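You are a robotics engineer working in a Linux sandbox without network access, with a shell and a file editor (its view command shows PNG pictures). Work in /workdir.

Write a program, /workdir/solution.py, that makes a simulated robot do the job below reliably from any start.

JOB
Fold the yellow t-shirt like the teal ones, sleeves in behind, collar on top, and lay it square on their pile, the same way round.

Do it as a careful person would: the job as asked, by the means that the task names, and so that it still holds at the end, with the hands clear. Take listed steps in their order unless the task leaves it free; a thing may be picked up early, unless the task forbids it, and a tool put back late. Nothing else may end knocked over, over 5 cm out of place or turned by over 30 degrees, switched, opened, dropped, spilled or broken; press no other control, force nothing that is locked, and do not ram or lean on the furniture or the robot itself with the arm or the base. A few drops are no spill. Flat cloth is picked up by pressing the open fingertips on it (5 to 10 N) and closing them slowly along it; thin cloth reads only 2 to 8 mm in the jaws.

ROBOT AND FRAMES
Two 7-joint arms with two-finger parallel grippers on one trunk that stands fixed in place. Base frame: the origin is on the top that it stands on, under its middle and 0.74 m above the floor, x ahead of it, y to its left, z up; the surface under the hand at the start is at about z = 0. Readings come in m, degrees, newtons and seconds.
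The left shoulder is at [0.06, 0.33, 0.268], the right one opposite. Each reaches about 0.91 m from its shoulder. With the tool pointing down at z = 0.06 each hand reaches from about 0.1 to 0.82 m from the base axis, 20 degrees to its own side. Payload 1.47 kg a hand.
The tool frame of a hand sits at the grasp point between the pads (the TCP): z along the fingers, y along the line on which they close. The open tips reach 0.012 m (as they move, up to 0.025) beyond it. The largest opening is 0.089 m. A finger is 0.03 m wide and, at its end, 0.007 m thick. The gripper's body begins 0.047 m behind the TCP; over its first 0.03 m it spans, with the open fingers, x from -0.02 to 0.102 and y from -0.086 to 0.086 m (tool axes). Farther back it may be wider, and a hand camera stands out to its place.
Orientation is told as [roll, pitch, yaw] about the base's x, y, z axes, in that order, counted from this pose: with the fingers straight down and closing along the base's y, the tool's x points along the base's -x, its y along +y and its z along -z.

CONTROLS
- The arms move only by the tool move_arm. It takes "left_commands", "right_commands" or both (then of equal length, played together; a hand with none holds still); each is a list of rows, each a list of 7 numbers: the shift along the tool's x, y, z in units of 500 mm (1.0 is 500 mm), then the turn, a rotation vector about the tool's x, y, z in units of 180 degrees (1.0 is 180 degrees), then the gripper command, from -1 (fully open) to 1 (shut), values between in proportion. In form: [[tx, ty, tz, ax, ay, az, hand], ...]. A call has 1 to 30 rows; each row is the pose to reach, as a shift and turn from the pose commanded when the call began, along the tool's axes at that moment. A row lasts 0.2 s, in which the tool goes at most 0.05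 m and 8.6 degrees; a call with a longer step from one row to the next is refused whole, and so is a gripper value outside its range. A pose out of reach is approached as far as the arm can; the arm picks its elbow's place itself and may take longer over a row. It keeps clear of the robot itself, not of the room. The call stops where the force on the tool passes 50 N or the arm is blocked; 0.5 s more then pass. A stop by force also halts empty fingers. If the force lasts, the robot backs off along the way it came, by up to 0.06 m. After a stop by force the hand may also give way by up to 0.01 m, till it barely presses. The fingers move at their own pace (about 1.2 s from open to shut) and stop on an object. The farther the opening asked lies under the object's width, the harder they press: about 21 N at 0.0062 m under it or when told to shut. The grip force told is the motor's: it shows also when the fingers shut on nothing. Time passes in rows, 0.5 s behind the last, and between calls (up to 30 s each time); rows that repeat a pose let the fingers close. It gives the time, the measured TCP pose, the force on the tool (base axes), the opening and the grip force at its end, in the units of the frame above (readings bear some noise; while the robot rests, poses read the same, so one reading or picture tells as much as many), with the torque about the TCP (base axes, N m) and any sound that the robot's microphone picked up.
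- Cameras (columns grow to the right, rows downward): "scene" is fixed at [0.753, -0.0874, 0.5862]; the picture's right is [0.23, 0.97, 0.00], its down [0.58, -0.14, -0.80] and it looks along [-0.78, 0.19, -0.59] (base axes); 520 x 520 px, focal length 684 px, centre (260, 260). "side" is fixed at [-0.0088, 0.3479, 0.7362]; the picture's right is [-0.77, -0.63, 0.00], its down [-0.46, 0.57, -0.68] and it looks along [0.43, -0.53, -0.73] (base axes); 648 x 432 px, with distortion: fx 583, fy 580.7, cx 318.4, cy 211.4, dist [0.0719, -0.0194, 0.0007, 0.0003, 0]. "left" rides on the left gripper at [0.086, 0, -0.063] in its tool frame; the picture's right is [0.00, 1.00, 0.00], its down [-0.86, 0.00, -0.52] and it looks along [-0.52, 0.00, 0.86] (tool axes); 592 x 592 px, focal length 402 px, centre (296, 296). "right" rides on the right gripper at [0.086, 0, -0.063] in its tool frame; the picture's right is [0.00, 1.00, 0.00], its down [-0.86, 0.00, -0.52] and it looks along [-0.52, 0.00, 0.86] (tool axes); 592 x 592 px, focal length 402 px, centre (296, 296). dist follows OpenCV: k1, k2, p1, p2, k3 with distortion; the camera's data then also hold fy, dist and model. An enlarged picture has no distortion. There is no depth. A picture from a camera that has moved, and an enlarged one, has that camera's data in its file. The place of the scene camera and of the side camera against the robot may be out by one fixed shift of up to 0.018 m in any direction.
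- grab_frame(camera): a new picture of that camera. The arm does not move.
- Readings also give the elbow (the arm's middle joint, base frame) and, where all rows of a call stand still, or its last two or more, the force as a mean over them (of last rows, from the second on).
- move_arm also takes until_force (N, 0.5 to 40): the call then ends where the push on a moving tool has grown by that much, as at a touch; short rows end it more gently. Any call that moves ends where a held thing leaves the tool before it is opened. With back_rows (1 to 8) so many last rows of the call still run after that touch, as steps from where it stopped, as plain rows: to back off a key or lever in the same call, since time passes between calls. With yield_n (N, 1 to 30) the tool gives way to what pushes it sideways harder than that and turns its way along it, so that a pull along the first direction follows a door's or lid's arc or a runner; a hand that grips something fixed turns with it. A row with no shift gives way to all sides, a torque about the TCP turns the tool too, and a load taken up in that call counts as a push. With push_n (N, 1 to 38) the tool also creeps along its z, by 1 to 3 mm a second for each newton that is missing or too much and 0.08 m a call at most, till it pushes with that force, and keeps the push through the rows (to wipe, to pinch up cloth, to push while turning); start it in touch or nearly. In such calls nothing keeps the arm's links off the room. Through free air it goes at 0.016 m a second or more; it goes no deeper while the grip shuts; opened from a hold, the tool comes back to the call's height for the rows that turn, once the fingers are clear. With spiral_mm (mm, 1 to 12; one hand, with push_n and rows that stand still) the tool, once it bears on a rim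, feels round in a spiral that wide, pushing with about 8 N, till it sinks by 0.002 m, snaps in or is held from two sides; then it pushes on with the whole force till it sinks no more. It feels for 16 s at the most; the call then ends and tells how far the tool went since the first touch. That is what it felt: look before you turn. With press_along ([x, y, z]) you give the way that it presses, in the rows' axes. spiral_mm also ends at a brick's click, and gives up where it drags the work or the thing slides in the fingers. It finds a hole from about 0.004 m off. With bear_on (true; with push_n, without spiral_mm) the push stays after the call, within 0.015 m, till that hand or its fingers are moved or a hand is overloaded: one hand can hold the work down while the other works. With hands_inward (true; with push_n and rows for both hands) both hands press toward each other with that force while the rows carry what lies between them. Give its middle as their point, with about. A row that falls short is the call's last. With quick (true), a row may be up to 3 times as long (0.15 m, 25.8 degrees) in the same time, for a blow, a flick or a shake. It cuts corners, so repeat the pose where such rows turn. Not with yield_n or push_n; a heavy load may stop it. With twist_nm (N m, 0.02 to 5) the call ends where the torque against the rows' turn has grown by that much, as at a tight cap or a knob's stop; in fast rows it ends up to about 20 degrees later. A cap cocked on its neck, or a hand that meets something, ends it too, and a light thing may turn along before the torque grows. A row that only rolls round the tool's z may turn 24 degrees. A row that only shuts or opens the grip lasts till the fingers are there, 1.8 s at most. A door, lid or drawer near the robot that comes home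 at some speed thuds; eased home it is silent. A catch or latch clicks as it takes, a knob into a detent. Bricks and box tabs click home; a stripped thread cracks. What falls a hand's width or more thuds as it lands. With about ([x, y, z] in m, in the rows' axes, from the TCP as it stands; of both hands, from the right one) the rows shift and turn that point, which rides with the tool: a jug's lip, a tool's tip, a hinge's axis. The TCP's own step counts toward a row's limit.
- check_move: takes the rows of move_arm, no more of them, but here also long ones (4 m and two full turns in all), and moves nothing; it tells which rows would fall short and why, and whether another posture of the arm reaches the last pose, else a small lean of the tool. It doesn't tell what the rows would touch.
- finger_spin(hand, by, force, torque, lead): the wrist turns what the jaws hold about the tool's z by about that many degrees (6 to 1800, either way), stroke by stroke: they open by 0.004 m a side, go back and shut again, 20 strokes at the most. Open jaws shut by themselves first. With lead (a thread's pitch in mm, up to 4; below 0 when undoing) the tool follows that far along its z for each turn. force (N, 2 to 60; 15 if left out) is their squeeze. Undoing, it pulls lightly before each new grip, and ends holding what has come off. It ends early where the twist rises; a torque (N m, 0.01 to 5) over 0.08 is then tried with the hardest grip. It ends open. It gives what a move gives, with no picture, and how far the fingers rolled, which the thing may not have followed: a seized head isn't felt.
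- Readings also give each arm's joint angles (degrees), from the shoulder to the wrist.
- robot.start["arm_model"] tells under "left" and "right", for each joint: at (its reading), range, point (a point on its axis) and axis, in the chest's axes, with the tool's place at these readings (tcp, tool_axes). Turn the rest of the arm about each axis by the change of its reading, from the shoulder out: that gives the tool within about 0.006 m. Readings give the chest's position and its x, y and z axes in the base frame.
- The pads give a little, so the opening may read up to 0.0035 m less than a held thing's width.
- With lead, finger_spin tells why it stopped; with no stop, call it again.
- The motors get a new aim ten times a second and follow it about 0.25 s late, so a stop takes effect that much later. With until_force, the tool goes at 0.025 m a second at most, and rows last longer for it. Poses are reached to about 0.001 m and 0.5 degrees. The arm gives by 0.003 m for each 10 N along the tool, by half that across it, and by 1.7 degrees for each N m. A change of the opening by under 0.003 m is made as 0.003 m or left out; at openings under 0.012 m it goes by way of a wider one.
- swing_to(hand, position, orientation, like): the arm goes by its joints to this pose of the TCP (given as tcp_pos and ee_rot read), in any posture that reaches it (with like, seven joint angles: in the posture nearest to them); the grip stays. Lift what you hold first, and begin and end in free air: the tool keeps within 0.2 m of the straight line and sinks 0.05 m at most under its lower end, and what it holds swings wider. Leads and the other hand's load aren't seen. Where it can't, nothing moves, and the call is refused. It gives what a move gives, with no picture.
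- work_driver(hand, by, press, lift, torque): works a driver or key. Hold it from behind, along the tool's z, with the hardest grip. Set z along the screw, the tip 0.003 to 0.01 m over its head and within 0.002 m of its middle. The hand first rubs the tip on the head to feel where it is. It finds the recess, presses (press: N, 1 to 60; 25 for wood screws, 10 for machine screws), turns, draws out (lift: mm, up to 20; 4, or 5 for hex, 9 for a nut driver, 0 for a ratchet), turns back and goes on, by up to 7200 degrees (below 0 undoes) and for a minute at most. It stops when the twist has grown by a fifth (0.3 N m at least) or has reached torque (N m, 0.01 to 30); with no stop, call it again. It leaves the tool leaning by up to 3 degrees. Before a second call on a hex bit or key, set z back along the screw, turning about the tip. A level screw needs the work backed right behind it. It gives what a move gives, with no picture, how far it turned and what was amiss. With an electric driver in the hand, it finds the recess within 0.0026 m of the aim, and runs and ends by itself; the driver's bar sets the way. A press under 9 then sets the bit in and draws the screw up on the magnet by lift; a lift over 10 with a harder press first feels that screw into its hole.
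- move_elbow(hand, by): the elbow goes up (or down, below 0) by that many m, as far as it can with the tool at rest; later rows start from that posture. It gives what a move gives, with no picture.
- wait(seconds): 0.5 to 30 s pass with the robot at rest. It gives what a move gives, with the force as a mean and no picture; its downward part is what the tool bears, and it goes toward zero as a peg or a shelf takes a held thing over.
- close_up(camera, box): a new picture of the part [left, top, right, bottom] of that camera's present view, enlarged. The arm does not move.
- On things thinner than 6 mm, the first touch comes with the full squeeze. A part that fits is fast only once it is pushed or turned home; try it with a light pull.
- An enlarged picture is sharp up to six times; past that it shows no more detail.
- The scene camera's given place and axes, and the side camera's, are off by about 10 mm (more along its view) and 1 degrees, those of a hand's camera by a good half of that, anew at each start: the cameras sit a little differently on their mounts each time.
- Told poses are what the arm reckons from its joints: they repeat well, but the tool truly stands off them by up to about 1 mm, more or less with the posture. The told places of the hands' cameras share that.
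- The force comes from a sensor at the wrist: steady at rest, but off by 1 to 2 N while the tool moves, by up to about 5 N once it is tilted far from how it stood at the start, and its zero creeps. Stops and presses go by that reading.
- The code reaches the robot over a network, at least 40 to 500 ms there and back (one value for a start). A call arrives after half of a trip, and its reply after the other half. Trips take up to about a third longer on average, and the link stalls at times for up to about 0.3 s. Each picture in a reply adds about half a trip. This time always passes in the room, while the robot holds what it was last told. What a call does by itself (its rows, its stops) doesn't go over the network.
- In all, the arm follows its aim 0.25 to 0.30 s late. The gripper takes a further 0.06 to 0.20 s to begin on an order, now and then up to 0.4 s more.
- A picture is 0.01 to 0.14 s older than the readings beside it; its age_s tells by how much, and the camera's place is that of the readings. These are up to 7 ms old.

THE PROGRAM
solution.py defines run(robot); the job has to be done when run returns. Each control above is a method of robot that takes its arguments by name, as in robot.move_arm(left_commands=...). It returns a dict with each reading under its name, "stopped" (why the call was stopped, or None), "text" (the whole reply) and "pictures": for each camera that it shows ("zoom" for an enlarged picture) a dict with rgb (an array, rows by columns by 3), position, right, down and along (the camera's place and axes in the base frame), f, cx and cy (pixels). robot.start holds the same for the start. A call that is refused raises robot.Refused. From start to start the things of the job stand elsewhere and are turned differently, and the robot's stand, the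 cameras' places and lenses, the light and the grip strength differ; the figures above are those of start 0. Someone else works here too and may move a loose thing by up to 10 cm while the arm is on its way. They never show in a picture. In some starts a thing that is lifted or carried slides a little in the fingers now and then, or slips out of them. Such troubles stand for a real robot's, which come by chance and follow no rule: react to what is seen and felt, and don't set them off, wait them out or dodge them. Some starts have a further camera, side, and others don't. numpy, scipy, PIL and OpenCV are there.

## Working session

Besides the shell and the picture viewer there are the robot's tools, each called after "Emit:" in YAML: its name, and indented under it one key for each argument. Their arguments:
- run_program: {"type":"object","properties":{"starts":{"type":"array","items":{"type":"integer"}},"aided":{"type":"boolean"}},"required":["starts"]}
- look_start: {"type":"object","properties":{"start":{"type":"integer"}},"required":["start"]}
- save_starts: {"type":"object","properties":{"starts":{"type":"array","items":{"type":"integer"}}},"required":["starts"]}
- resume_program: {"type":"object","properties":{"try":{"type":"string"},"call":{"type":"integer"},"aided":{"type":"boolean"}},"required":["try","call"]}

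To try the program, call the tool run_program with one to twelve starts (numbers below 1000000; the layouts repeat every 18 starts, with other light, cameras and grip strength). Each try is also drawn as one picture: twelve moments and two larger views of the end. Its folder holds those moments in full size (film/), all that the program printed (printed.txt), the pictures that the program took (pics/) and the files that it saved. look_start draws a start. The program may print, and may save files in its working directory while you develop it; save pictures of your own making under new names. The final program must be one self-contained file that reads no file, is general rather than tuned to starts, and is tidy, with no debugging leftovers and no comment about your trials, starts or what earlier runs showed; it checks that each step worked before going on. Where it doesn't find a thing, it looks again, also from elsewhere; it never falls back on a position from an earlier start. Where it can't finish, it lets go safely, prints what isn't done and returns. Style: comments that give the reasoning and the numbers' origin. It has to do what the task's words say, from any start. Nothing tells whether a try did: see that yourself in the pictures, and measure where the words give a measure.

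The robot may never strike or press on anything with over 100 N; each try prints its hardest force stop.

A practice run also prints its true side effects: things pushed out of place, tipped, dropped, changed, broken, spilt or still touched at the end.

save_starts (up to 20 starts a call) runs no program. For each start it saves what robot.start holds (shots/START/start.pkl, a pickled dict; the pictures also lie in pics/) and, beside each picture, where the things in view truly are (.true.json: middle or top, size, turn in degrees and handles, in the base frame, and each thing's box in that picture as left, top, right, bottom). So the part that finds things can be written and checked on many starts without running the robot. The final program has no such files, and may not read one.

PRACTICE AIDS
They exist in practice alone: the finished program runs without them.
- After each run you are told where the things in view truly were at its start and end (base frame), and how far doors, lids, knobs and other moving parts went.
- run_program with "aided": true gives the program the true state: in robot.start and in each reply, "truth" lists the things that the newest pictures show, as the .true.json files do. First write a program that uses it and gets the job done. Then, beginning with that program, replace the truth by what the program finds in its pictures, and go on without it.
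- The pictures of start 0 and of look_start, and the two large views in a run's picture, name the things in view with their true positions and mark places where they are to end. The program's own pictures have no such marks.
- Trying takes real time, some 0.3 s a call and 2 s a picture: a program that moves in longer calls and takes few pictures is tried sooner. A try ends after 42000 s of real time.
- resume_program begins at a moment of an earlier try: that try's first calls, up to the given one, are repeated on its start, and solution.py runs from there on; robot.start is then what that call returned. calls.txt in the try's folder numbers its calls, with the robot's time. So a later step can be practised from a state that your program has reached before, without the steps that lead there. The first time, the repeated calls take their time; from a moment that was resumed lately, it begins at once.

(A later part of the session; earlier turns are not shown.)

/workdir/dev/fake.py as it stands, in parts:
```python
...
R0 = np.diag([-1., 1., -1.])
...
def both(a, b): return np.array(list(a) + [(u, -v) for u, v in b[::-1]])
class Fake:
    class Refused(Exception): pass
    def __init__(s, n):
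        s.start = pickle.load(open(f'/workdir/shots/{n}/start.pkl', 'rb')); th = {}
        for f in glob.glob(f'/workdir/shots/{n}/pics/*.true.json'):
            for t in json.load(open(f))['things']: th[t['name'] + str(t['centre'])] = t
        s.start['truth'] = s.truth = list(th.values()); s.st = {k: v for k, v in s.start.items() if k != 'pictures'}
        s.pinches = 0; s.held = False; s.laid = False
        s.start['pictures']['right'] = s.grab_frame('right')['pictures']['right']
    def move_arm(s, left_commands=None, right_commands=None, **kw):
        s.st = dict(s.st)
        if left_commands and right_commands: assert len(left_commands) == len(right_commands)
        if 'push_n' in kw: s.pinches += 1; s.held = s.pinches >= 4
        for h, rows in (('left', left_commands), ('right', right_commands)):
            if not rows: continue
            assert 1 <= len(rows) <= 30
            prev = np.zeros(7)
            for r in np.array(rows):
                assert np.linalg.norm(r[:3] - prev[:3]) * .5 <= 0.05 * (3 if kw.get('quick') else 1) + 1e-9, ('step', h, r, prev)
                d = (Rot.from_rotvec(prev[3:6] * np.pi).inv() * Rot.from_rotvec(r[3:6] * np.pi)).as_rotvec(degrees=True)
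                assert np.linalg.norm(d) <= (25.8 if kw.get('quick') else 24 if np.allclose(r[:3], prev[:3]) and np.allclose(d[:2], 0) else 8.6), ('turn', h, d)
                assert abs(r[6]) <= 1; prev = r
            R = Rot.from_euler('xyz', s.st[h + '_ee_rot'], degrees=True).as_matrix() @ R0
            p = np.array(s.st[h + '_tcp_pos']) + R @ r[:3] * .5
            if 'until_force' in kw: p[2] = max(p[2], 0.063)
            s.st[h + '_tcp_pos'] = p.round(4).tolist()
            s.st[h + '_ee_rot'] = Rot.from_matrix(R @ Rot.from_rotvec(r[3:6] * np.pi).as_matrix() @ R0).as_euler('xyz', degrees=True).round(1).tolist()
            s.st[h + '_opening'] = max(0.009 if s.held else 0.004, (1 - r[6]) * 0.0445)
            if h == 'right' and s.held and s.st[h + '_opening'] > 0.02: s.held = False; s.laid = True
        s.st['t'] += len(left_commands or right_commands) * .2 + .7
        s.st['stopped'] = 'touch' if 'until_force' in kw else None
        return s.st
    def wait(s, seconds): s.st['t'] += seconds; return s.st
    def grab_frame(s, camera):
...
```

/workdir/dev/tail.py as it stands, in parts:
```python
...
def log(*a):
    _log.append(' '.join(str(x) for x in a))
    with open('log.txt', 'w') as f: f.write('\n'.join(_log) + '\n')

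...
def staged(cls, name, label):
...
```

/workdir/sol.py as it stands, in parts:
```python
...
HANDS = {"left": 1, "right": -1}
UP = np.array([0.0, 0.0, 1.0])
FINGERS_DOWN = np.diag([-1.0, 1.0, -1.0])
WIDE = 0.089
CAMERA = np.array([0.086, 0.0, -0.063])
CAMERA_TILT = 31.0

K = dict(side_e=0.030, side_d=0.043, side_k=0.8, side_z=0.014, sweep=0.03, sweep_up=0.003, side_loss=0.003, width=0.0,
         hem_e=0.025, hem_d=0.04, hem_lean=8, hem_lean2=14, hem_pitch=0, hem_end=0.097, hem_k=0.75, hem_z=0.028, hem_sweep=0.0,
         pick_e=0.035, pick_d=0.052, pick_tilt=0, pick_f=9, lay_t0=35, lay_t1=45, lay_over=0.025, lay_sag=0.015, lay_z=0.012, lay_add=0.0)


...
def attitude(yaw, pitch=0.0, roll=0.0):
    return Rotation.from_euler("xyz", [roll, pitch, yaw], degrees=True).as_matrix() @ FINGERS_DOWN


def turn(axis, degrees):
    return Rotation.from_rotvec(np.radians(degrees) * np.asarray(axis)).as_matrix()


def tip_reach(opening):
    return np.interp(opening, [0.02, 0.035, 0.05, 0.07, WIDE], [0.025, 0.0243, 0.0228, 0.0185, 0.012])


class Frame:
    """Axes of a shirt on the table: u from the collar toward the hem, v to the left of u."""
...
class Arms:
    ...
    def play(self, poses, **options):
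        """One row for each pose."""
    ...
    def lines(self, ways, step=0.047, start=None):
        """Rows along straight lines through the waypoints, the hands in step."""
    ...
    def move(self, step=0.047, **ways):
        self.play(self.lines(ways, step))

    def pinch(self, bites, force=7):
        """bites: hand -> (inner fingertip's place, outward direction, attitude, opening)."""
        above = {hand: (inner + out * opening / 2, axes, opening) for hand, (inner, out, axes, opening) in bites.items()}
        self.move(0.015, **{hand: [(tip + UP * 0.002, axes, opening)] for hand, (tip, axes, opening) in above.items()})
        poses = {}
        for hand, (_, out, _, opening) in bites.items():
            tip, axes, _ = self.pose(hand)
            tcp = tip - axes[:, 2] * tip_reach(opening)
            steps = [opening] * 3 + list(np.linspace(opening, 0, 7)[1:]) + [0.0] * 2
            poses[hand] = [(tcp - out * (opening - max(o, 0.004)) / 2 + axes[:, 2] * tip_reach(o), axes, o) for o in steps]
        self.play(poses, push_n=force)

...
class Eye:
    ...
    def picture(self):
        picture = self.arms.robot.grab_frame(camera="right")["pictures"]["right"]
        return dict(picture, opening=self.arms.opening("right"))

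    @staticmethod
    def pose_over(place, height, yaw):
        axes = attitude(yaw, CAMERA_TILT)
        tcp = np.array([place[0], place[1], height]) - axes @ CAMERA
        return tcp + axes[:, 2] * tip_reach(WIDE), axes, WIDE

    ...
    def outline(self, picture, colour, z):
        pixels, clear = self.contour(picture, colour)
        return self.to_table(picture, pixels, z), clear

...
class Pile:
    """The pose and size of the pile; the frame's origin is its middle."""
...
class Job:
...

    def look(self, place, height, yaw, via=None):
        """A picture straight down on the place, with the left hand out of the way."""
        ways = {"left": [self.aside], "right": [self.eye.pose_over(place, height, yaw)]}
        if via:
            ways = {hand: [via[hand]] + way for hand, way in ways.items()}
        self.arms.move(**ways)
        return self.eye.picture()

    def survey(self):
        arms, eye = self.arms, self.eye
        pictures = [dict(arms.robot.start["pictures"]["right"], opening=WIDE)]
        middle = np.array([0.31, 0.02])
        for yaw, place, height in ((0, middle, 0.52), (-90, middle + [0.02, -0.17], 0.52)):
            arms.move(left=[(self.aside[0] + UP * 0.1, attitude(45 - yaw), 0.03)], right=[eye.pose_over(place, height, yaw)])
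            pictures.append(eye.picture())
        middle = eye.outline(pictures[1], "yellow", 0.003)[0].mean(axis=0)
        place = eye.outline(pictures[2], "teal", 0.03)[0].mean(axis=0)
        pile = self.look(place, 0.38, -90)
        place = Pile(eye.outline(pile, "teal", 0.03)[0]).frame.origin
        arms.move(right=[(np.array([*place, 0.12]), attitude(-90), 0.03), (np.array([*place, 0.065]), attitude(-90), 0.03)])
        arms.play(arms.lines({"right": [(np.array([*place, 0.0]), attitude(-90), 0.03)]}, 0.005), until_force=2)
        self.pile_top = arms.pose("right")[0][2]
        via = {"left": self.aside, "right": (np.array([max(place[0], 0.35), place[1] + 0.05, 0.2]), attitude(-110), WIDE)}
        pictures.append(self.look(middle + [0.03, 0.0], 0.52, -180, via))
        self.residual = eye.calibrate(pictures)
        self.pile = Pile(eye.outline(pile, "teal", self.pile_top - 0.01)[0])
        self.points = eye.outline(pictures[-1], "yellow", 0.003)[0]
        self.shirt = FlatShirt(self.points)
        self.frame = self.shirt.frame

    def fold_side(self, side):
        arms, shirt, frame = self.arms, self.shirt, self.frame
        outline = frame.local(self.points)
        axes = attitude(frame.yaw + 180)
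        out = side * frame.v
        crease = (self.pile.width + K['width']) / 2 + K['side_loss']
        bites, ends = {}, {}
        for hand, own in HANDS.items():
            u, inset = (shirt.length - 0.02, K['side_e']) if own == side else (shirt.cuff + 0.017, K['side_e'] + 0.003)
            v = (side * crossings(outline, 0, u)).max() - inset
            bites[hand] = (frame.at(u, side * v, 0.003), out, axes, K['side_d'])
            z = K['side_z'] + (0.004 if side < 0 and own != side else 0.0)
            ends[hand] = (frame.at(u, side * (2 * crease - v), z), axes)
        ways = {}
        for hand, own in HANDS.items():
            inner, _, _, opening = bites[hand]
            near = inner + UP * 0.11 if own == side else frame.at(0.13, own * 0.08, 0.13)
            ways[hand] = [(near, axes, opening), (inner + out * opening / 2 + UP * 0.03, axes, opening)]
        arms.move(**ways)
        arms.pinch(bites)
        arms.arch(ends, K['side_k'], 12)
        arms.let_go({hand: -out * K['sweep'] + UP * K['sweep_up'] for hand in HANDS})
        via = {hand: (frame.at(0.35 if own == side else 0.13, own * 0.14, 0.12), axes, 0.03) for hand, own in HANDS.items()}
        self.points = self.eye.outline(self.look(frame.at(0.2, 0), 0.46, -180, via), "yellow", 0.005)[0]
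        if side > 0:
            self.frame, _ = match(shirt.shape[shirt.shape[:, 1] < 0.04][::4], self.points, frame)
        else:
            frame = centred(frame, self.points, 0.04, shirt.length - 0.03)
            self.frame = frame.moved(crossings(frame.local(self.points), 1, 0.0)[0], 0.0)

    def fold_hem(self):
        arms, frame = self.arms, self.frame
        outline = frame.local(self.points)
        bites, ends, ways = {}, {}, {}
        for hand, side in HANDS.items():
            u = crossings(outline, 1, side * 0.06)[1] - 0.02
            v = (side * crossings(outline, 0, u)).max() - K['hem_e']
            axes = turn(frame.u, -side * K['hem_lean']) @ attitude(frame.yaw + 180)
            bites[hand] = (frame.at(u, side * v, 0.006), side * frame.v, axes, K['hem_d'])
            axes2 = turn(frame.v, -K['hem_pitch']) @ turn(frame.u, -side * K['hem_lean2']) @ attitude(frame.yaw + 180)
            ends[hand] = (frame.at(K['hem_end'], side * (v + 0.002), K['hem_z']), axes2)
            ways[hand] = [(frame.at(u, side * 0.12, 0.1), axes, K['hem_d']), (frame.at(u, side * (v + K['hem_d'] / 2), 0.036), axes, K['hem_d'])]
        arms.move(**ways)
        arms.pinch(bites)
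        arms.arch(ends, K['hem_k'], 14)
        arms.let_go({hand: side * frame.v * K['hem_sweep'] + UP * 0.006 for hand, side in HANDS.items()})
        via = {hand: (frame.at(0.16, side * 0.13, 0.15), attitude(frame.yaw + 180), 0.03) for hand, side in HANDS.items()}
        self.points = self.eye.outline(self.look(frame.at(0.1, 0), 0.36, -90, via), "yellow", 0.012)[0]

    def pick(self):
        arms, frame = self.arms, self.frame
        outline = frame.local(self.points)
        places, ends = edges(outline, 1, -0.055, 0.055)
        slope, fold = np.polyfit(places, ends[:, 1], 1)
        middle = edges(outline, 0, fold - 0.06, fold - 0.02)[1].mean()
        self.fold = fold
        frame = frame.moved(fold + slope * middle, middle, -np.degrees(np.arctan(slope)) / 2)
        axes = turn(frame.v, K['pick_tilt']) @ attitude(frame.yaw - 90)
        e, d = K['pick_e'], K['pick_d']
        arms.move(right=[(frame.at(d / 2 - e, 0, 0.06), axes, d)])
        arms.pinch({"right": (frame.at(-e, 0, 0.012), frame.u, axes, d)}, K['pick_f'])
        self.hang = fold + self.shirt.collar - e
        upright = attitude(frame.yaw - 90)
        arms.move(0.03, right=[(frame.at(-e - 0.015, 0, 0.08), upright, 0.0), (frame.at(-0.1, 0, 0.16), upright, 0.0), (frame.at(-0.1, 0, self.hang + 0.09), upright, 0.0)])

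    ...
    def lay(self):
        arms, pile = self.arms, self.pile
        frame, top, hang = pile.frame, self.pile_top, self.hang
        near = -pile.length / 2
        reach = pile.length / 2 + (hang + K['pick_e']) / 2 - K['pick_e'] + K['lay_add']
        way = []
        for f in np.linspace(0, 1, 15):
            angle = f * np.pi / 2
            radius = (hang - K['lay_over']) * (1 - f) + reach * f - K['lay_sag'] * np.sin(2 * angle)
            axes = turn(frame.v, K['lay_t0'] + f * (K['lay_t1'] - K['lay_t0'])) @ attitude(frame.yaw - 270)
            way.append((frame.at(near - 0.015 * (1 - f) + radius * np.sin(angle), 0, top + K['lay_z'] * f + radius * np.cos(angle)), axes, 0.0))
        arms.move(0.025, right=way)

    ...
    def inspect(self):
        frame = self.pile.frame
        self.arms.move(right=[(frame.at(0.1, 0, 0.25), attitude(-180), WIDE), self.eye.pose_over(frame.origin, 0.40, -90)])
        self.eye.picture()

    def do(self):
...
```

View /workdir/view/d.png

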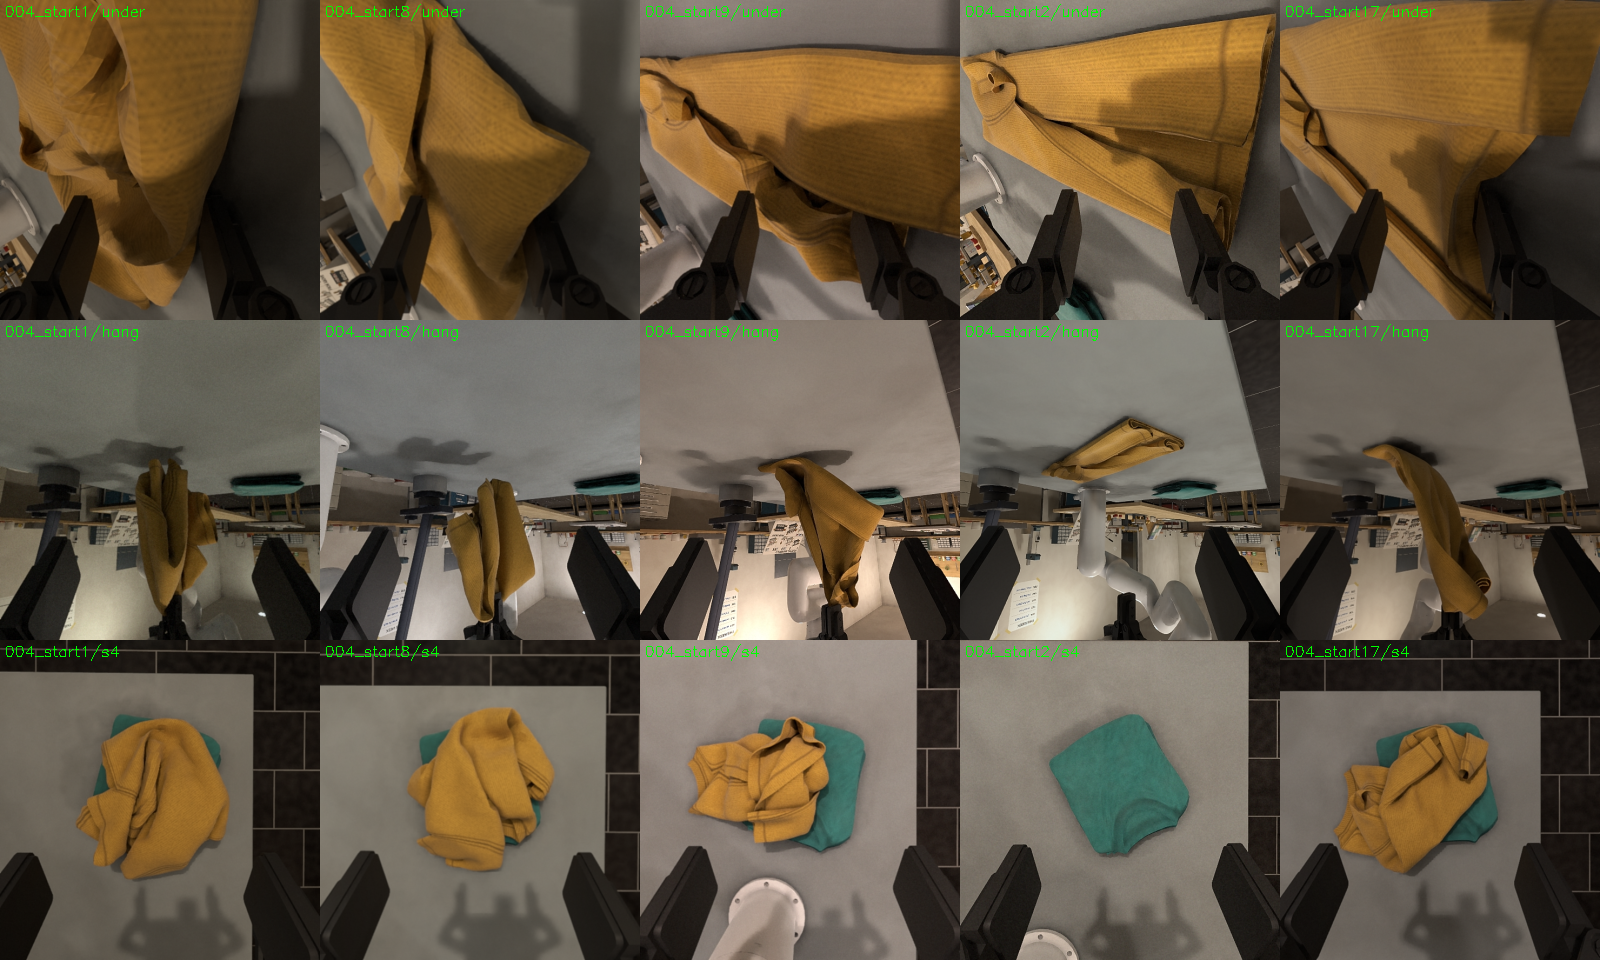

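View /workdir/view/b.png

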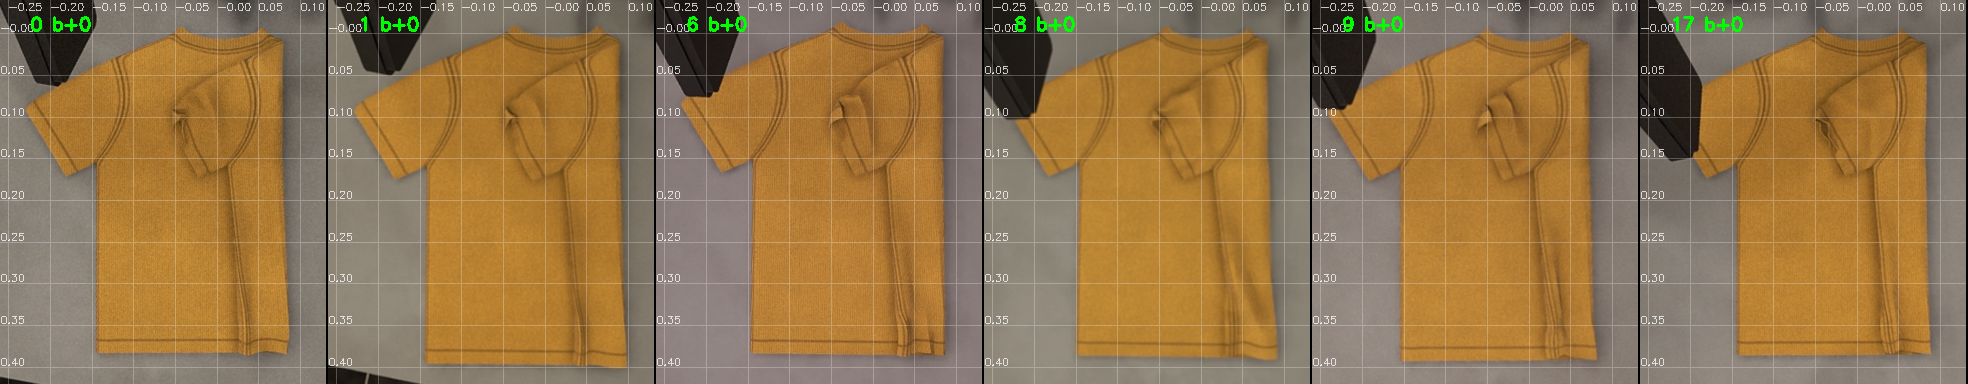

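```bash
cd /workdir; python3 - <<'E'
s=open('dev/fake.py').read()
s=s.replace("class Fake:\n",'''def fk(m, q):
    R, p = np.eye(3), np.zeros(3); J = []
    for a, pt, at, x in zip(m['axis'], m['point'], m['at'], q):
        ax = R @ a; o = R @ pt + p; J.append((ax, o))
        D = Rot.from_rotvec(ax * np.radians(x - at)).as_matrix(); R = D @ R; p = D @ (p - o) + o
    t = R @ m['tcp'] + p
    return t + [0, 0, 0.2678], R @ np.array(m['tool_axes']).T, np.array([[*np.cross(ax, t - o), *(0.3 * ax)] for ax, o in J]).T
def ik(m, q, p, R, like=None):
    q = np.array(q, float); lo, hi = np.array(m['range']).T
    for i in range(60 if like is not None else 12):
        t, A, J = fk(m, q); e = np.concatenate([p - t, 0.3 * Rot.from_matrix(R @ A.T).as_rotvec()])
        Ji = J.T @ np.linalg.inv(J @ J.T + 1e-5 * np.eye(6)); d = Ji @ e
        if like is not None and i < 45: d += 0.3 * (np.eye(7) - Ji @ J) @ np.radians(np.array(like) - q)
        q = np.clip(q + np.degrees(d) / max(1, np.abs(d).max() / 0.3), lo, hi)
        if like is None and np.linalg.norm(e) < 2e-4: break
    return q, np.linalg.norm(e)
class Fake:
''')
s=s.replace("""                assert abs(r[6]) <= 1; prev = r
""","""                assert abs(r[6]) <= 1; prev = r
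                R = Rot.from_euler('xyz', s.st[h + '_ee_rot'], degrees=True).as_matrix() @ R0
                s.track(h, np.array(s.st[h + '_tcp_pos']) + R @ r[:3] * .5, R @ Rot.from_rotvec(r[3:6] * np.pi).as_matrix())
""")
s=s.replace("    def wait(s, seconds)","""    def track(s, h, p, R, like=None):
        q, e = ik(s.start['arm_model'][h], s.st[h + '_joint angles'] if like is None else like, p, R, like)
        s.st[h + '_joint angles'] = q.round(1).tolist(); key = (h, round(s.st['t']))
        if (e > 0.003 or q[3] > 174 or q[3] < 45 or abs(q[6]) > 168 or abs(q[2]) > 70 or q[1] < -62) and key not in s.told:
            s.told.add(key); print('   ', key, 'pinches', s.pinches, 'err %.3f' % e, p.round(3), q.round(0))
    def swing_to(s, hand, position, orientation, like=None):
        s.st = dict(s.st); s.track(hand, np.array(position), Rot.from_euler('xyz', orientation, degrees=True).as_matrix() @ R0, like)
        s.st[hand + '_tcp_pos'] = list(position); s.st[hand + '_ee_rot'] = list(orientation); s.st['t'] += 3; s.st['stopped'] = None
        return s.st
    def wait(s, seconds)""")
s=s.replace("s.pinches = 0; s.held","s.told = set(); s.pinches = 0; s.held")
s=s.replace("        if 'push_n' in kw: s.pinches += 1; s.held = s.pinches >= 4\n","""        if 'push_n' in kw and not s.laid or s.pinches == 3 and right_commands and right_commands[-1][6] == 1: s.pinches += 1; s.held = s.pinches >= 4
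""")
s=s.replace("if 'until_force' in kw: p[2] = max(p[2], 0.063)","if 'until_force' in kw and p[1] < -0.28: p[2] = max(p[2], 0.063)")
open('dev/fake.py','w').write(s)

s=open('sol.py').read()
s=s.replace('''K = dict(side_e=0.030, side_d=0.043, side_k=0.8, side_z=0.014, sweep=0.03, sweep_up=0.003, side_loss=0.003, width=0.0,
         hem_e=0.025, hem_d=0.04, hem_lean=8, hem_lean2=14, hem_pitch=0, hem_end=0.097, hem_k=0.75, hem_z=0.028, hem_sweep=0.0,
         pick_e=0.035, pick_d=0.052, pick_tilt=0, pick_f=9, lay_t0=35, lay_t1=45, lay_over=0.025, lay_sag=0.015, lay_z=0.012, lay_add=0.0)
''','''K = dict(side_e=0.030, side_d=0.043, side_k=0.8, side_z=0.014, sweep=0.03, sweep_up=0.003, side_loss=0.003, width=0.003, sleeve_add=0.008,
         hem_e=0.025, hem_d=0.04, hem_lean=8, hem_lean2=14, hem_pitch=-10, hem_end=0.099, hem_k=0.8, hem_z=0.028, hem_sweep=0.0,
         pick_e=0.035, pick_d=0.052, pick_tilt=25, pick_f=9, scoop=0, lay_t0=45, lay_t1=55, lay_over=0.03, lay_sag=0.02, lay_z=0.012, lay_add=0.004,
         lay_step=0.025)
''')
s=s.replace('''    def pinch(self, bites, force=7):''','''    def swing(self, hand, pose):
        """Go by the joints, into the posture with the elbow straight above the line from shoulder to wrist."""
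        tip, axes, _ = pose
        tcp = tip - axes[:, 2] * tip_reach(self.asked[hand])
        roll, pitch, yaw = Rotation.from_matrix(axes @ FINGERS_DOWN).as_euler("xyz", degrees=True)
        side = HANDS[hand]
        wrist = tcp - axes[:, 2] * 0.2
        inward = np.degrees(np.arctan2(0.33 - side * wrist[1], wrist[0] - 0.06))
        twist = (side * yaw + 40) % 360 - 220
        self.state = self.robot.swing_to(hand=hand, position=tcp.tolist(), orientation=[roll, pitch, yaw],
                                         like=[inward, -15, 0, 120, 0, 75, inward + twist])

    def pinch(self, bites, force=7):''')
s=s.replace('''    def pose_over(place, height, yaw):
        axes = attitude(yaw, CAMERA_TILT)''','''    def pose_over(place, height, yaw, pitch=CAMERA_TILT):
        axes = attitude(yaw, pitch)''')
s=s.replace('''    def look(self, place, height, yaw, via=None):
        """A picture straight down on the place, with the left hand out of the way."""
        ways = {"left": [self.aside], "right": [self.eye.pose_over(place, height, yaw)]}''','''    def look(self, place, height, yaw, via=None, pitch=20):
        """A picture from above the place, with the left hand out of the way."""
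        ways = {"left": [self.aside], "right": [self.eye.pose_over(place, height, yaw, pitch)]}''')
a=s.index("        middle = np.array([0.31, 0.02])"); b=s.index("        place = Pile(eye.outline(pile")
s=s[:a]+'''        arms.swing("left", (self.aside[0] + UP * 0.1, *self.aside[1:]))
        arms.swing("right", eye.pose_over((0.33, -0.10), 0.52, -90))
        pictures.append(eye.picture())
        middle = eye.outline(pictures[1], "yellow", 0.003)[0].mean(axis=0)
        self.frame = Frame(middle, 0)
        place = eye.outline(pictures[1], "teal", 0.03)[0].mean(axis=0)
        pile = self.look(place, 0.34, -150, pitch=10)
'''+s[b:]
s=s.replace('''        arms.move(right=[(np.array([*place, 0.12]), attitude(-90), 0.03), (np.array([*place, 0.065]), attitude(-90), 0.03)])
        arms.play(arms.lines({"right": [(np.array([*place, 0.0]), attitude(-90), 0.03)]}, 0.005), until_force=2)''','''        place = place + [0.03, 0.0]
        arms.move(right=[(np.array([*place, 0.12]), attitude(-150), 0.03), (np.array([*place, 0.065]), attitude(-150), 0.03)])
        arms.play(arms.lines({"right": [(np.array([*place, 0.0]), attitude(-150), 0.03)]}, 0.005), until_force=2)''')
s=s.replace('''attitude(-110), WIDE)}
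        pictures.append(self.look(middle + [0.03, 0.0], 0.52, -180, via))''','''attitude(-160), WIDE)}
        pictures.append(self.look(middle + [0.05, 0.0], 0.52, -180, via))''')
s=s.replace('''            ends[hand] = (frame.at(u, side * (2 * crease - v), z), axes)''','''            ends[hand] = (frame.at(u, side * (2 * (crease + (0 if own == side else K['sleeve_add'])) - v), z), axes)''')
s=s.replace('''self.look(frame.at(0.2, 0), 0.46, -180, via)''','''self.look(frame.at(0.23, 0), 0.47, frame.yaw - 180, via)''')
s=s.replace('''self.look(frame.at(0.1, 0), 0.36, -90, via)''','''self.look(frame.at(0.12, 0), 0.34, frame.yaw - 90, via)''')
s=s.replace('''        arms.move(right=[(frame.at(d / 2 - e, 0, 0.06), axes, d)])
        arms.pinch({"right": (frame.at(-e, 0, 0.012), frame.u, axes, d)}, K['pick_f'])
''','''        if K['scoop']:
            lower = axes[:, 1] * -np.sign(axes[2, 1])
            def at(u, opening, z=0.0):
                return frame.at(u, 0, z - 0.007 * lower[2]) - lower * opening / 2, axes, opening
            arms.move(right=[at(0.012, d, 0.05), at(0.012, d, 0.012)])
            arms.play(arms.lines({"right": [at(0.012, d, -0.008)]}, 0.005), until_force=2)
            z = arms.pose("right")[0][2] - at(0, d)[0][2]
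            arms.move(0.012, right=[at(-e, d, z)])
            arms.play({"right": [(at(-e, max(o, 0.01), z + 0.001)[0], axes, o) for o in [*np.linspace(d, 0, 7)[1:], 0, 0]]})
        else:
            arms.move(right=[(frame.at(d / 2 - e, 0, 0.06), axes, d)])
            arms.pinch({"right": (frame.at(-e, 0, 0.012 + 0.0002 * K['pick_tilt']), frame.u, axes, d)}, K['pick_f'])
''')
s=s.replace("        arms.move(0.025, right=way)","        arms.move(K['lay_step'], right=way)")
s=s.replace('''        self.arms.move(right=[(frame.at(0.1, 0, 0.25), attitude(-180), WIDE), self.eye.pose_over(frame.origin, 0.40, -90)])
''','''        self.arms.move(right=[self.eye.pose_over(frame.at(0.05, 0), 0.34, frame.yaw - 180, 10)])
''')
open('sol.py','w').write(s)
E
cat > dev/x6.py <<'E'
SC = dict(scoop=1, pick_tilt=42, pick_d=0.05)
VAR = {0: dict(pat=1), 2: dict(pat=2), 17: dict(pat=3),
       1: dict(SC, pat=1), 4: dict(SC, pat=2, pick_e=0.045), 9: dict(SC, pat=3, pick_e=0.045),
       3: dict(pick_tilt=33, pick_e=0.04, pick_d=0.06, pat=1, lay_over=0.045, lay_sag=0.035), 10: dict(pick_tilt=33, pick_e=0.04, pick_d=0.06, pat=2),
       7: dict(SC, pick_tilt=48, pick_e=0.055, pat=1, lay_t0=55, lay_t1=58), 8: dict(SC, pick_e=0.03, pat=3, lay_t0=10, lay_over=0.045, lay_sag=0.035),
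       12: dict(pat=2, width=-0.008, lay_over=0.045, lay_sag=0.035), 15: dict(pat=1, lay_t0=10, lay_over=0.01, lay_sag=0.005, hem_sweep=0.02)}
def pat(self):
    arms, frame, top = self.arms, self.pile.frame, self.pile_top
    if K['pat'] == 1:
        axes = turn(frame.v, 12) @ attitude(frame.yaw - 180)
        for u in (0.07, 0.025, -0.02):
            arms.move(right=[(frame.at(u, 0, top + 0.055), axes, WIDE)])
            arms.play(arms.lines({'right': [(frame.at(u, 0, top), axes, WIDE)]}, 0.006), until_force=5)
            arms.move(right=[(frame.at(u, 0, top + 0.055), axes, WIDE)])
    elif K['pat'] == 2:
        axes = turn(frame.v, 12) @ attitude(frame.yaw - 180)
        for u in (0.03, -0.02):
            arms.move(right=[(frame.at(u, 0, top + 0.055), axes, 0.015)])
            arms.move(0.015, right=[(frame.at(u, 0, top + 0.018), axes, 0.015)] + [(frame.at(u, 0, top + 0.018), axes, o) for o in (0.03, 0.045, 0.06, 0.075, WIDE, WIDE)] + [(frame.at(u, 0, top + 0.055), axes, WIDE)])
    else:
        axes = turn(frame.v, 55) @ attitude(frame.yaw - 270)
        for side in (1, -1):
            arms.move(right=[(frame.at(0.05, 0, top + 0.065), axes, 0.0)])
            arms.move(0.015, right=[(frame.at(0.05, 0, top + 0.022), axes, 0.0), (frame.at(0.05, side * 0.075, top + 0.022), axes, 0.0), (frame.at(0.05, side * 0.085, top + 0.065), axes, 0.0)])
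    arms.move(right=[(frame.at(0.12, 0, 0.2), arms.pose('right')[1], 0.03)])
Job.pat = pat
for n_, l_ in (('survey', 'a'), ('fold_side', 'b'), ('fold_hem', 'c'), ('pick', 'd'), ('carry', 'e'), ('lay', 'f'), ('release', 'g'), ('inspect', 'h'), ('pat', 'p')):
    staged(Job, n_, l_)
def left_view(job, target, place):
    d = target - place; d /= np.linalg.norm(d)
    yaw = np.degrees(np.arctan2(d[1], d[0])) % 360
    axes = attitude(yaw, CAMERA_TILT - np.degrees(np.arccos(-d[2])))
    pose = (place - axes @ CAMERA + axes[:, 2] * tip_reach(WIDE), axes, WIDE)
    job.arms.move(left=[pose])
def AFTER(job, name):
    r = job.arms.robot
    if name == 'survey':
        s, p = job.shirt, job.pile
        log('shirt', s.frame.origin, s.frame.yaw, 'L', s.length, 'collar', s.collar, 'cuff', s.cuff, 'lop', s.lopsided, 'res', job.residual, job.eye.error)
        log('pile', p.frame.origin, p.frame.yaw, p.length, p.width, np.array(p.notch), 'top', job.pile_top)
    if name == 'fold_side': log('frame', job.frame.origin, job.frame.yaw)
    if name == 'pick':
        log('fold', job.fold, 'hang', job.hang); r.grab_frame(camera='scene')
    if name in ('carry', 'lay', 'release', 'pat'):
        if name == 'carry':
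            try: left_view(job, job.pile.frame.at(0, 0, 0.1), np.array([job.pile.frame.origin[0] + 0.05, 0.03, 0.24]))
            except Trouble as e: log('left view', e)
        r.grab_frame(camera='left')
def MAIN(spy):
    job = Job(spy); job.do(); job.pat(); job.inspect()
E
cat sol.py dev/tail.py dev/x6.py > solution.py; time python3 dev/fake.py 0 1 2 3 4 7 8 9 10 12 15 17
```

```text
    ('right', 26) pinches 1 err 0.000 [0.192 0.079 0.112] [  1.   8.  72. 135. -10.  43.  69.]
    ('right', 29) pinches 1 err 0.000 [ 0.207 -0.004  0.04 ] [-11.   7.  74. 152. -15.  27.  66.]
    ('right', 58) pinches 4 err 0.000 [ 0.4   -0.022  0.135] [-35.  15.  75. 130.  -6.  45.  33.]
    ('right', 61) pinches 4 err 0.000 [ 0.213 -0.059  0.051] [-67.  19. 114. 163.  -1.  24.  40.]
    ('right', 64) pinches 4 err 0.000 [ 0.235 -0.076  0.15 ] [-89.  35. 138. 156. -15.  51.  53.]
es
    return places, np.array([crossings(outline, axis, p) for p in places])
                             ~~~~~~~~~^^^^^^^^^^^^^^^^^^
  File "/workdir/solution.py", line 65, in crossings
    raise Trouble("the cloth is not where it was expected")
sol.Trouble: the cloth is not where it was expected

0 ok, t = 67.5 /tmp/tmpvfk4jgkf
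    ('right', 58) pinches 4 err 0.000 [ 0.36  -0.028  0.144] [-34.  -5.  73. 134.  24.  50.  13.]
    ('right', 61) pinches 4 err 0.000 [ 0.287 -0.043  0.051] [-32.   7.  77. 150.  20.  30.  17.]
^^^^
  File "/workdir/solution.py", line 302, in outline
    pixels, clear = self.contour(picture, colour)
                    ~~~~~~~~~~~~^^^^^^^^^^^^^^^^^
  File "/workdir/solution.py", line 296, in contour
    raise Trouble(f"no {colour} shirt is in view")
sol.Trouble: no yellow shirt is in view

1 ok, t = 67.7 /tmp/tmph2p06ih2
    ('right', 26) pinches 1 err 0.000 [0.193 0.063 0.1  ] [ -2.   5.  74. 139.  -8.  40.  67.]
^^^^
  File "/workdir/solution.py", line 302, in outline
    pixels, clear = self.contour(picture, colour)
                    ~~~~~~~~~~~~^^^^^^^^^^^^^^^^^
  File "/workdir/solution.py", line 296, in contour
    raise Trouble(f"no {colour} shirt is in view")
sol.Trouble: no yellow shirt is in view

2 ok, t = 67.7 /tmp/tmp0y2u6cxs
    ('right', 26) pinches 1 err 0.000 [0.192 0.084 0.105] [  2.  12.  71. 134. -17.  43.  80.]
    ('right', 29) pinches 1 err 0.000 [0.199 0.004 0.042] [ -9.   8.  74. 151. -16.  28.  74.]
    ('right', 31) pinches 1 err 0.000 [ 0.21  -0.03   0.129] [-60.  31. 123. 151. -33.  52.  84.]
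    ('right', 34) pinches 1 err 0.000 [0.285 0.031 0.351] [-63.  25. 140. 117. -33.  79.  78.]
    ('right', 48) pinches 2 err 0.000 [ 0.452 -0.079  0.145] [-38.  17.  73. 125. -21.  52.  42.]
    ('right', 51) pinches 2 err 0.000 [0.285 0.03  0.35 ] [-73.  23. 147. 119. -30.  76.  75.]
    ('right', 58) pinches 4 err 0.000 [ 0.388 -0.01   0.135] [-37.  15.  79. 131.  -7.  43.  41.]
    ('right', 61) pinches 4 err 0.000 [ 0.198 -0.03   0.051] [-57.  17. 111. 162.   3.  20.  47.]
    ('right', 64) pinches 4 err 0.000 [ 0.218 -0.049  0.15 ] [-84.  33. 138. 156. -14.  47.  63.]
es
    return places, np.array([crossings(outline, axis, p) for p in places])
                             ~~~~~~~~~^^^^^^^^^^^^^^^^^^
  File "/workdir/solution.py", line 65, in crossings
    raise Trouble("the cloth is not where it was expected")
sol.Trouble: the cloth is not where it was expected

3 ok, t = 67.5 /tmp/tmphlxq2qx2
    ('right', 26) pinches 1 err 0.000 [0.176 0.083 0.099] [  4.  12.  71. 135. -17.  42.  74.]
^^^^
  File "/workdir/solution.py", line 302, in outline
    pixels, clear = self.contour(picture, colour)
                    ~~~~~~~~~~~~^^^^^^^^^^^^^^^^^
  File "/workdir/solution.py", line 296, in contour
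    raise Trouble(f"no {colour} shirt is in view")
sol.Trouble: no yellow shirt is in view

4 ok, t = 67.9 /tmp/tmp6gy2v2qz
    ('right', 48) pinches 2 err 0.000 [ 0.478 -0.052  0.236] [-36.   4.  72. 116. -10.  57.  38.]
    ('right', 51) pinches 2 err 0.000 [ 0.463 -0.027  0.254] [-41.  -9.  76. 118.   8.  54.  29.]
    ('right', 58) pinches 4 err 0.000 [ 0.43  -0.034  0.15 ] [-39.  21.  77. 125. -11.  48.  41.]
    ('right', 61) pinches 4 err 0.000 [ 0.297 -0.041  0.051] [-40.  16.  82. 151.   4.  26.  36.]
    ('right', 64) pinches 4 err 0.000 [ 0.317 -0.061  0.15 ] [-83.  22. 125. 145.  -9.  47.  48.]
^^^^
  File "/workdir/solution.py", line 302, in outline
    pixels, clear = self.contour(picture, colour)
                    ~~~~~~~~~~~~^^^^^^^^^^^^^^^^^
  File "/workdir/solution.py", line 296, in contour
    raise Trouble(f"no {colour} shirt is in view")
sol.Trouble: no yellow shirt is in view

7 ok, t = 67.5 /tmp/tmpn0xinysm
    ('right', 58) pinches 4 err 0.000 [ 0.421 -0.013  0.144] [-31.  16.  71. 126.  -7.  45.  46.]
    ('right', 61) pinches 4 err 0.000 [ 0.259 -0.007  0.051] [-31.  10.  83. 153.  17.  21.  39.]
    ('right', 64) pinches 4 err 0.000 [ 0.277 -0.029  0.15 ] [-82.  22. 131. 147.  -8.  44.  60.]
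^^^^
  File "/workdir/solution.py", line 302, in outline
    pixels, clear = self.contour(picture, colour)
                    ~~~~~~~~~~~~^^^^^^^^^^^^^^^^^
  File "/workdir/solution.py", line 296, in contour
    raise Trouble(f"no {colour} shirt is in view")
sol.Trouble: no yellow shirt is in view

8 ok, t = 67.5 /tmp/tmp6_g9xtpm
    ('right', 7) pinches 0 err 0.000 [ 0.256 -0.317  0.323] [  1. -66. -10. 150.   7.  88. -55.]
    ('right', 9) pinches 0 err 0.000 [ 0.235 -0.415  0.235] [-13. -68. -14. 162.  -8.  81. -48.]
    ('right', 18) pinches 0 err 0.000 [0.222 0.061 0.112] [ -6.   5.  73. 136.  -7.  43.  70.]
    ('right', 26) pinches 1 err 0.000 [0.208 0.085 0.111] [ -0.  14.  72. 132. -18.  45.  81.]
    ('right', 29) pinches 1 err 0.000 [0.211 0.002 0.04 ] [ -8.   9.  71. 150. -19.  28.  76.]
    ('right', 32) pinches 1 err 0.000 [ 0.222 -0.054  0.129] [-67.  34. 126. 153. -34.  53.  84.]
    ('right', 34) pinches 1 err 0.000 [0.299 0.004 0.351] [-70.  28. 143. 120. -34.  80.  78.]
    ('right', 48) pinches 2 err 0.000 [ 0.461 -0.114  0.145] [-47.  16.  78. 127. -20.  52.  40.]
    ('right', 51) pinches 2 err 0.000 [0.3   0.003 0.35 ] [-80.  26. 150. 121. -29.  76.  75.]
    ('right', 58) pinches 4 err 0.000 [ 0.425 -0.042  0.12 ] [-34.  18.  70. 130. -10.  42.  40.]
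    ('right', 61) pinches 4 err 0.000 [ 0.209 -0.054  0.051] [-68.  20. 116. 165.  -2.  20.  49.]
    ('right', 64) pinches 4 err 0.000 [ 0.229 -0.074  0.15 ] [-91.  36. 139. 158. -16.  49.  62.]
^^^^
  File "/workdir/solution.py", line 302, in outline
    pixels, clear = self.contour(picture, colour)
                    ~~~~~~~~~~~~^^^^^^^^^^^^^^^^^
  File "/workdir/solution.py", line 296, in contour
    raise Trouble(f"no {colour} shirt is in view")
sol.Trouble: no yellow shirt is in view

9 ok, t = 67.7 /tmp/tmpdrm7_0ok
    ('right', 7) pinches 0 err 0.000 [ 0.259 -0.313  0.334] [  3. -65. -11. 147.   8.  89. -58.]
    ('right', 9) pinches 0 err 0.000 [ 0.226 -0.446  0.235] [-15. -67. -20. 160. -13.  81. -52.]
 File "/workdir/solution.py", line 310, in calibrate
    pixels, clear = self.contour(picture, "yellow")
                    ~~~~~~~~~~~~^^^^^^^^^^^^^^^^^^^
  File "/workdir/solution.py", line 296, in contour
    raise Trouble(f"no {colour} shirt is in view")
sol.Trouble: no yellow shirt is in view

10 ok, t = 18.6 /tmp/tmpq6pn57ad
    ('right', 18) pinches 0 err 0.000 [0.2   0.071 0.126] [-20. -17.  90. 134.  24.  48.  67.]
    ('right', 22) pinches 0 err 0.000 [0.236 0.279 0.042] [-75. -55. 135.  82.  41.  61.  66.]
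    ('right', 23) pinches 1 err 0.000 [0.236 0.279 0.028] [-75. -56. 136.  82.  42.  59.  66.]
    ('right', 26) pinches 1 err 0.000 [0.231 0.257 0.05 ] [-71. -50. 134.  90.  41.  58.  65.]
    ('right', 29) pinches 1 err 0.000 [0.179 0.057 0.039] [-43. -20. 119. 141.  33.  34.  64.]
^^^^
  File "/workdir/solution.py", line 302, in outline
    pixels, clear = self.contour(picture, colour)
                    ~~~~~~~~~~~~^^^^^^^^^^^^^^^^^
  File "/workdir/solution.py", line 296, in contour
    raise Trouble(f"no {colour} shirt is in view")
sol.Trouble: no yellow shirt is in view

12 ok, t = 67.5 /tmp/tmp83jsz_ac
    ('right', 29) pinches 1 err 0.000 [ 0.227 -0.002  0.068] [ -9.  -6.  73. 149.  11.  33.  44.]
    ('right', 48) pinches 2 err 0.000 [ 0.436 -0.034  0.206] [-33.  -0.  72. 122.  -3.  54.  29.]
    ('right', 51) pinches 2 err 0.000 [ 0.419 -0.008  0.222] [-35. -13.  73. 124.  17.  52.  18.]
    ('right', 58) pinches 4 err 0.000 [ 0.389 -0.004  0.145] [-36.  18.  79. 128.  -9.  47.  38.]
    ('left', 61) pinches 4 err 0.000 [0.199 0.117 0.057] [ 32. -27.  23. 175.  52.  32.  21.]
    ('right', 61) pinches 4 err 0.000 [ 0.23  -0.037  0.051] [-53.  16. 102. 158.   4.  25.  36.]
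    ('right', 64) pinches 4 err 0.000 [ 0.255 -0.066  0.15 ] [-86.  31. 133. 153. -14.  50.  50.]
^^^^
  File "/workdir/solution.py", line 302, in outline
    pixels, clear = self.contour(picture, colour)
                    ~~~~~~~~~~~~^^^^^^^^^^^^^^^^^
  File "/workdir/solution.py", line 296, in contour
    raise Trouble(f"no {colour} shirt is in view")
sol.Trouble: no yellow shirt is in view

15 ok, t = 67.7 /tmp/tmpamtwauna
    ('right', 32) pinches 1 err 0.000 [0.223 0.043 0.129] [ -7. -12.  73. 138.  16.  47.  65.]
    ('right', 34) pinches 1 err 0.000 [0.312 0.079 0.351] [-16. -17.  72. 104.   0.  75.  67.]
    ('right', 48) pinches 2 err 0.000 [0.308 0.077 0.353] [-22. -26.  72. 104.  10.  76.  60.]
    ('right', 51) pinches 2 err 0.000 [0.311 0.078 0.35 ] [-21. -25.  72. 105.   9.  74.  61.]
    ('right', 58) pinches 4 err 0.000 [0.398 0.009 0.135] [-27.  14.  70. 129.  -7.  40.  59.]
    ('right', 61) pinches 4 err 0.000 [0.209 0.044 0.051] [ -7.  10.  71. 152.  15.  14.  61.]
    ('right', 64) pinches 4 err 0.000 [0.224 0.021 0.15 ] [-71.  21. 132. 148. -10.  40.  81.]
^^^^
  File "/workdir/solution.py", line 302, in outline
    pixels, clear = self.contour(picture, colour)
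                    ~~~~~~~~~~~~^^^^^^^^^^^^^^^^^
  File "/workdir/solution.py", line 296, in contour
    raise Trouble(f"no {colour} shirt is in view")
sol.Trouble: no yellow shirt is in view

17 ok, t = 67.7 /tmp/tmpjit6cmqd
real	0m8.636s
user	0m8.041s
sys	0m0.543s
```

```bash
cd /workdir; python3 - <<'E'
s=open('dev/fake.py').read()
s=s.replace("or s.pinches == 3 and right_commands and","or s.pinches == 3 and not left_commands and right_commands and")
s=s.replace("""        q, e = ik(s.start['arm_model'][h], s.st[h + '_joint angles'] if like is None else like, p, R, like)
""","""        q0 = list(s.st[h + '_joint angles'] if like is None else like)
        if like is None: q0[0] += q0[2] * 0.5; q0[2] *= 0.5
        q, e = ik(s.start['arm_model'][h], q0, p, R, like)
""")
s=s.replace("q[3] < 45 or abs(q[6]) > 168 or abs(q[2]) > 70 or q[1] < -62","q[3] < 45 or abs(q[6]) > 168 or q[1] < -65")
open('dev/fake.py','w').write(s)
s=open('sol.py').read()
s=s.replace('''        pictures = [dict(arms.robot.start["pictures"]["right"], opening=WIDE)]
''','')
s=s.replace('''        arms.swing("right", eye.pose_over((0.33, -0.10), 0.52, -90))
        pictures.append(eye.picture())
''','''        arms.swing("right", eye.pose_over((0.33, -0.03), 0.38, -30, 25))
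        pictures = [eye.picture(), self.look((0.35, -0.14), 0.52, -90, pitch=31)]
''')
s=s.replace("pile = self.look(place, 0.34, -150, pitch=10)","pile = self.look(place, 0.34, -60, pitch=25)")
s=s.replace("attitude(-150)","attitude(-70)")
s=s.replace("np.array([max(place[0], 0.35), place[1] + 0.05, 0.2]), attitude(-160)","np.array([max(place[0], 0.35), place[1] + 0.1, 0.2]), attitude(-100)")
s=s.replace("self.eye.pose_over(frame.at(0.05, 0), 0.34, frame.yaw - 180, 10)","self.eye.pose_over(frame.at(0.01, 0), 0.34, frame.yaw - 270, 25)")
open('sol.py','w').write(s)
E
cat sol.py dev/tail.py dev/x6.py > solution.py; time python3 dev/fake.py 0 1 2 3 4 7 8 9 10 12 15 17 2>&1 | head -70
```

```text
    ('right', 94) pinches 4 err 0.000 [ 0.542 -0.335  0.074] [  1.  69.  -0.  42.  -3. 124.  87.]
0 ok, t = 120.4 /tmp/tmp11cvlemf
    ('right', 97) pinches 4 err 0.001 [ 0.537 -0.447  0.074] [-14.  77.  -0.  27.   0. 131.  90.]
    ('right', 100) pinches 4 err 0.000 [ 0.539 -0.44   0.172] [-12.  57.  -1.  45.  -2. 127.  91.]
1 ok, t = 124.0 /tmp/tmp75si11v3
2 ok, t = 114.5 /tmp/tmprbybigal
    ('left', 60) pinches 3 err 0.000 [0.187 0.105 0.076] [ 53. -31.   1. 175.  30.  32.  35.]
    ('left', 64) pinches 3 err 0.000 [0.184 0.105 0.051] [ 58. -23.  -2. 176.  38.  24.  29.]
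3 ok, t = 120.2 /tmp/tmp69utaeaj
4 ok, t = 118.5 /tmp/tmpd4ovjd_z
7 ok, t = 121.9 /tmp/tmp3n94zknx
    ('right', 95) pinches 4 err 0.000 [ 0.543 -0.353  0.069] [  1.  68.  -0.  44.  -8. 123.  81.]
    ('right', 98) pinches 4 err 0.000 [ 0.556 -0.344  0.172] [  3.  81.  -9.   1.  -4. 146.  76.]
    ('right', 101) pinches 4 err 0.563 [ 0.447 -0.322  0.234] [  9. 118. -12.  -3. -58. 172.  38.]
    ('right', 103) pinches 4 err 0.128 [ 0.508 -0.359  0.103] [  5. 101.  11.  -3. -28. 156.  69.]
    ('right', 106) pinches 4 err 0.138 [ 0.501 -0.317  0.118] [  5. 101.  -1.  -3.  -9. 160.  79.]
    ('right', 107) pinches 4 err 0.129 [ 0.508 -0.359  0.103] [  1. 101.  -2.  -3. -13. 157.  72.]
    ('right', 110) pinches 4 err 0.000 [ 0.535 -0.419  0.142] [ -3.  86.   1.  -0. -19. 148.  67.]
    ('right', 112) pinches 4 err 0.006 [ 0.56  -0.343  0.22 ] [  6.  63. -13.  26.  -2. 138.  75.]
8 ok, t = 114.6 /tmp/tmpenn_rjle
9 ok, t = 115.0 /tmp/tmpnn3tfum9
10 ok, t = 117.0 /tmp/tmp8c4482xm
12 ok, t = 114.9 /tmp/tmp1fuk5sd9
    ('left', 64) pinches 3 err 0.000 [0.201 0.104 0.053] [ 54. -22.  -0. 174.  39.  24.  31.]
    ('right', 95) pinches 4 err 0.000 [ 0.529 -0.454  0.079] [-15.  70.   0.  38.   0. 127.  90.]
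    ('right', 98) pinches 4 err 0.076 [ 0.516 -0.443  0.172] [-13.  89.  -1.  -3.  -1. 155.  91.]
    ('right', 101) pinches 4 err 0.579 [ 0.428 -0.378  0.235] [ -2. 118. -14.  -3. -58. 174.  46.]
    ('right', 104) pinches 4 err 0.500 [ 0.471 -0.438  0.1  ] [ -2. 118.   9.  -3. -35. 166. -24.]
    ('right', 106) pinches 4 err 0.509 [ 0.471 -0.438  0.105] [-10. 118.   3.  -3. -14. 170. -10.]
    ('right', 107) pinches 4 err 0.519 [ 0.428 -0.427  0.105] [-10. 118.   2.  -3. -14. 174. -10.]
    ('right', 108) pinches 4 err 0.517 [ 0.428 -0.427  0.1  ] [-11. 118.   2.  -3. -13. 174.  -9.]
    ('right', 111) pinches 4 err 0.521 [ 0.428 -0.427  0.105] [-13. 118.   1.  -3.  -7. 174.  -5.]
    ('right', 112) pinches 4 err 0.534 [ 0.384 -0.415  0.105] [-13. 118.   1.  -3.  -7. 178.  -5.]
    ('right', 113) pinches 4 err 0.533 [ 0.384 -0.415  0.1  ] [-13. 118.   1.  -3.  -7. 178.  -5.]
    ('right', 115) pinches 4 err 0.534 [ 0.384 -0.415  0.105] [-13. 118.   0.  -3.  -5. 178.  -3.]
    ('right', 116) pinches 4 err 0.537 [ 0.412 -0.422  0.13 ] [-13. 118.   0.  -3.  -5. 178.  -3.]
    ('right', 118) pinches 4 err 0.455 [ 0.513 -0.445  0.227] [-13. 104.   1.  -3.  -3. 169.   7.]
15 ok, t = 121.7 /tmp/tmpxhy2ofqx
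    ('right', 94) pinches 4 err 0.000 [ 0.543 -0.334  0.069] [  3.  68.  -0.  44.  -7. 123.  82.]
    ('right', 96) pinches 4 err 0.000 [ 0.556 -0.324  0.172] [  8.  57.  -6.  45.  -6. 126.  80.]
    ('right', 108) pinches 4 err 0.000 [ 0.542 -0.399  0.142] [ -2.  63.  -0.  42. -13. 129.  74.]
    ('right', 110) pinches 4 err 0.010 [ 0.564 -0.322  0.22 ] [  8.  69. -15.  16.   1. 143.  75.]
17 ok, t = 112.7 /tmp/tmpchng9q0y
real	0m11.410s
user	0m10.895s
sys	0m0.537s
```

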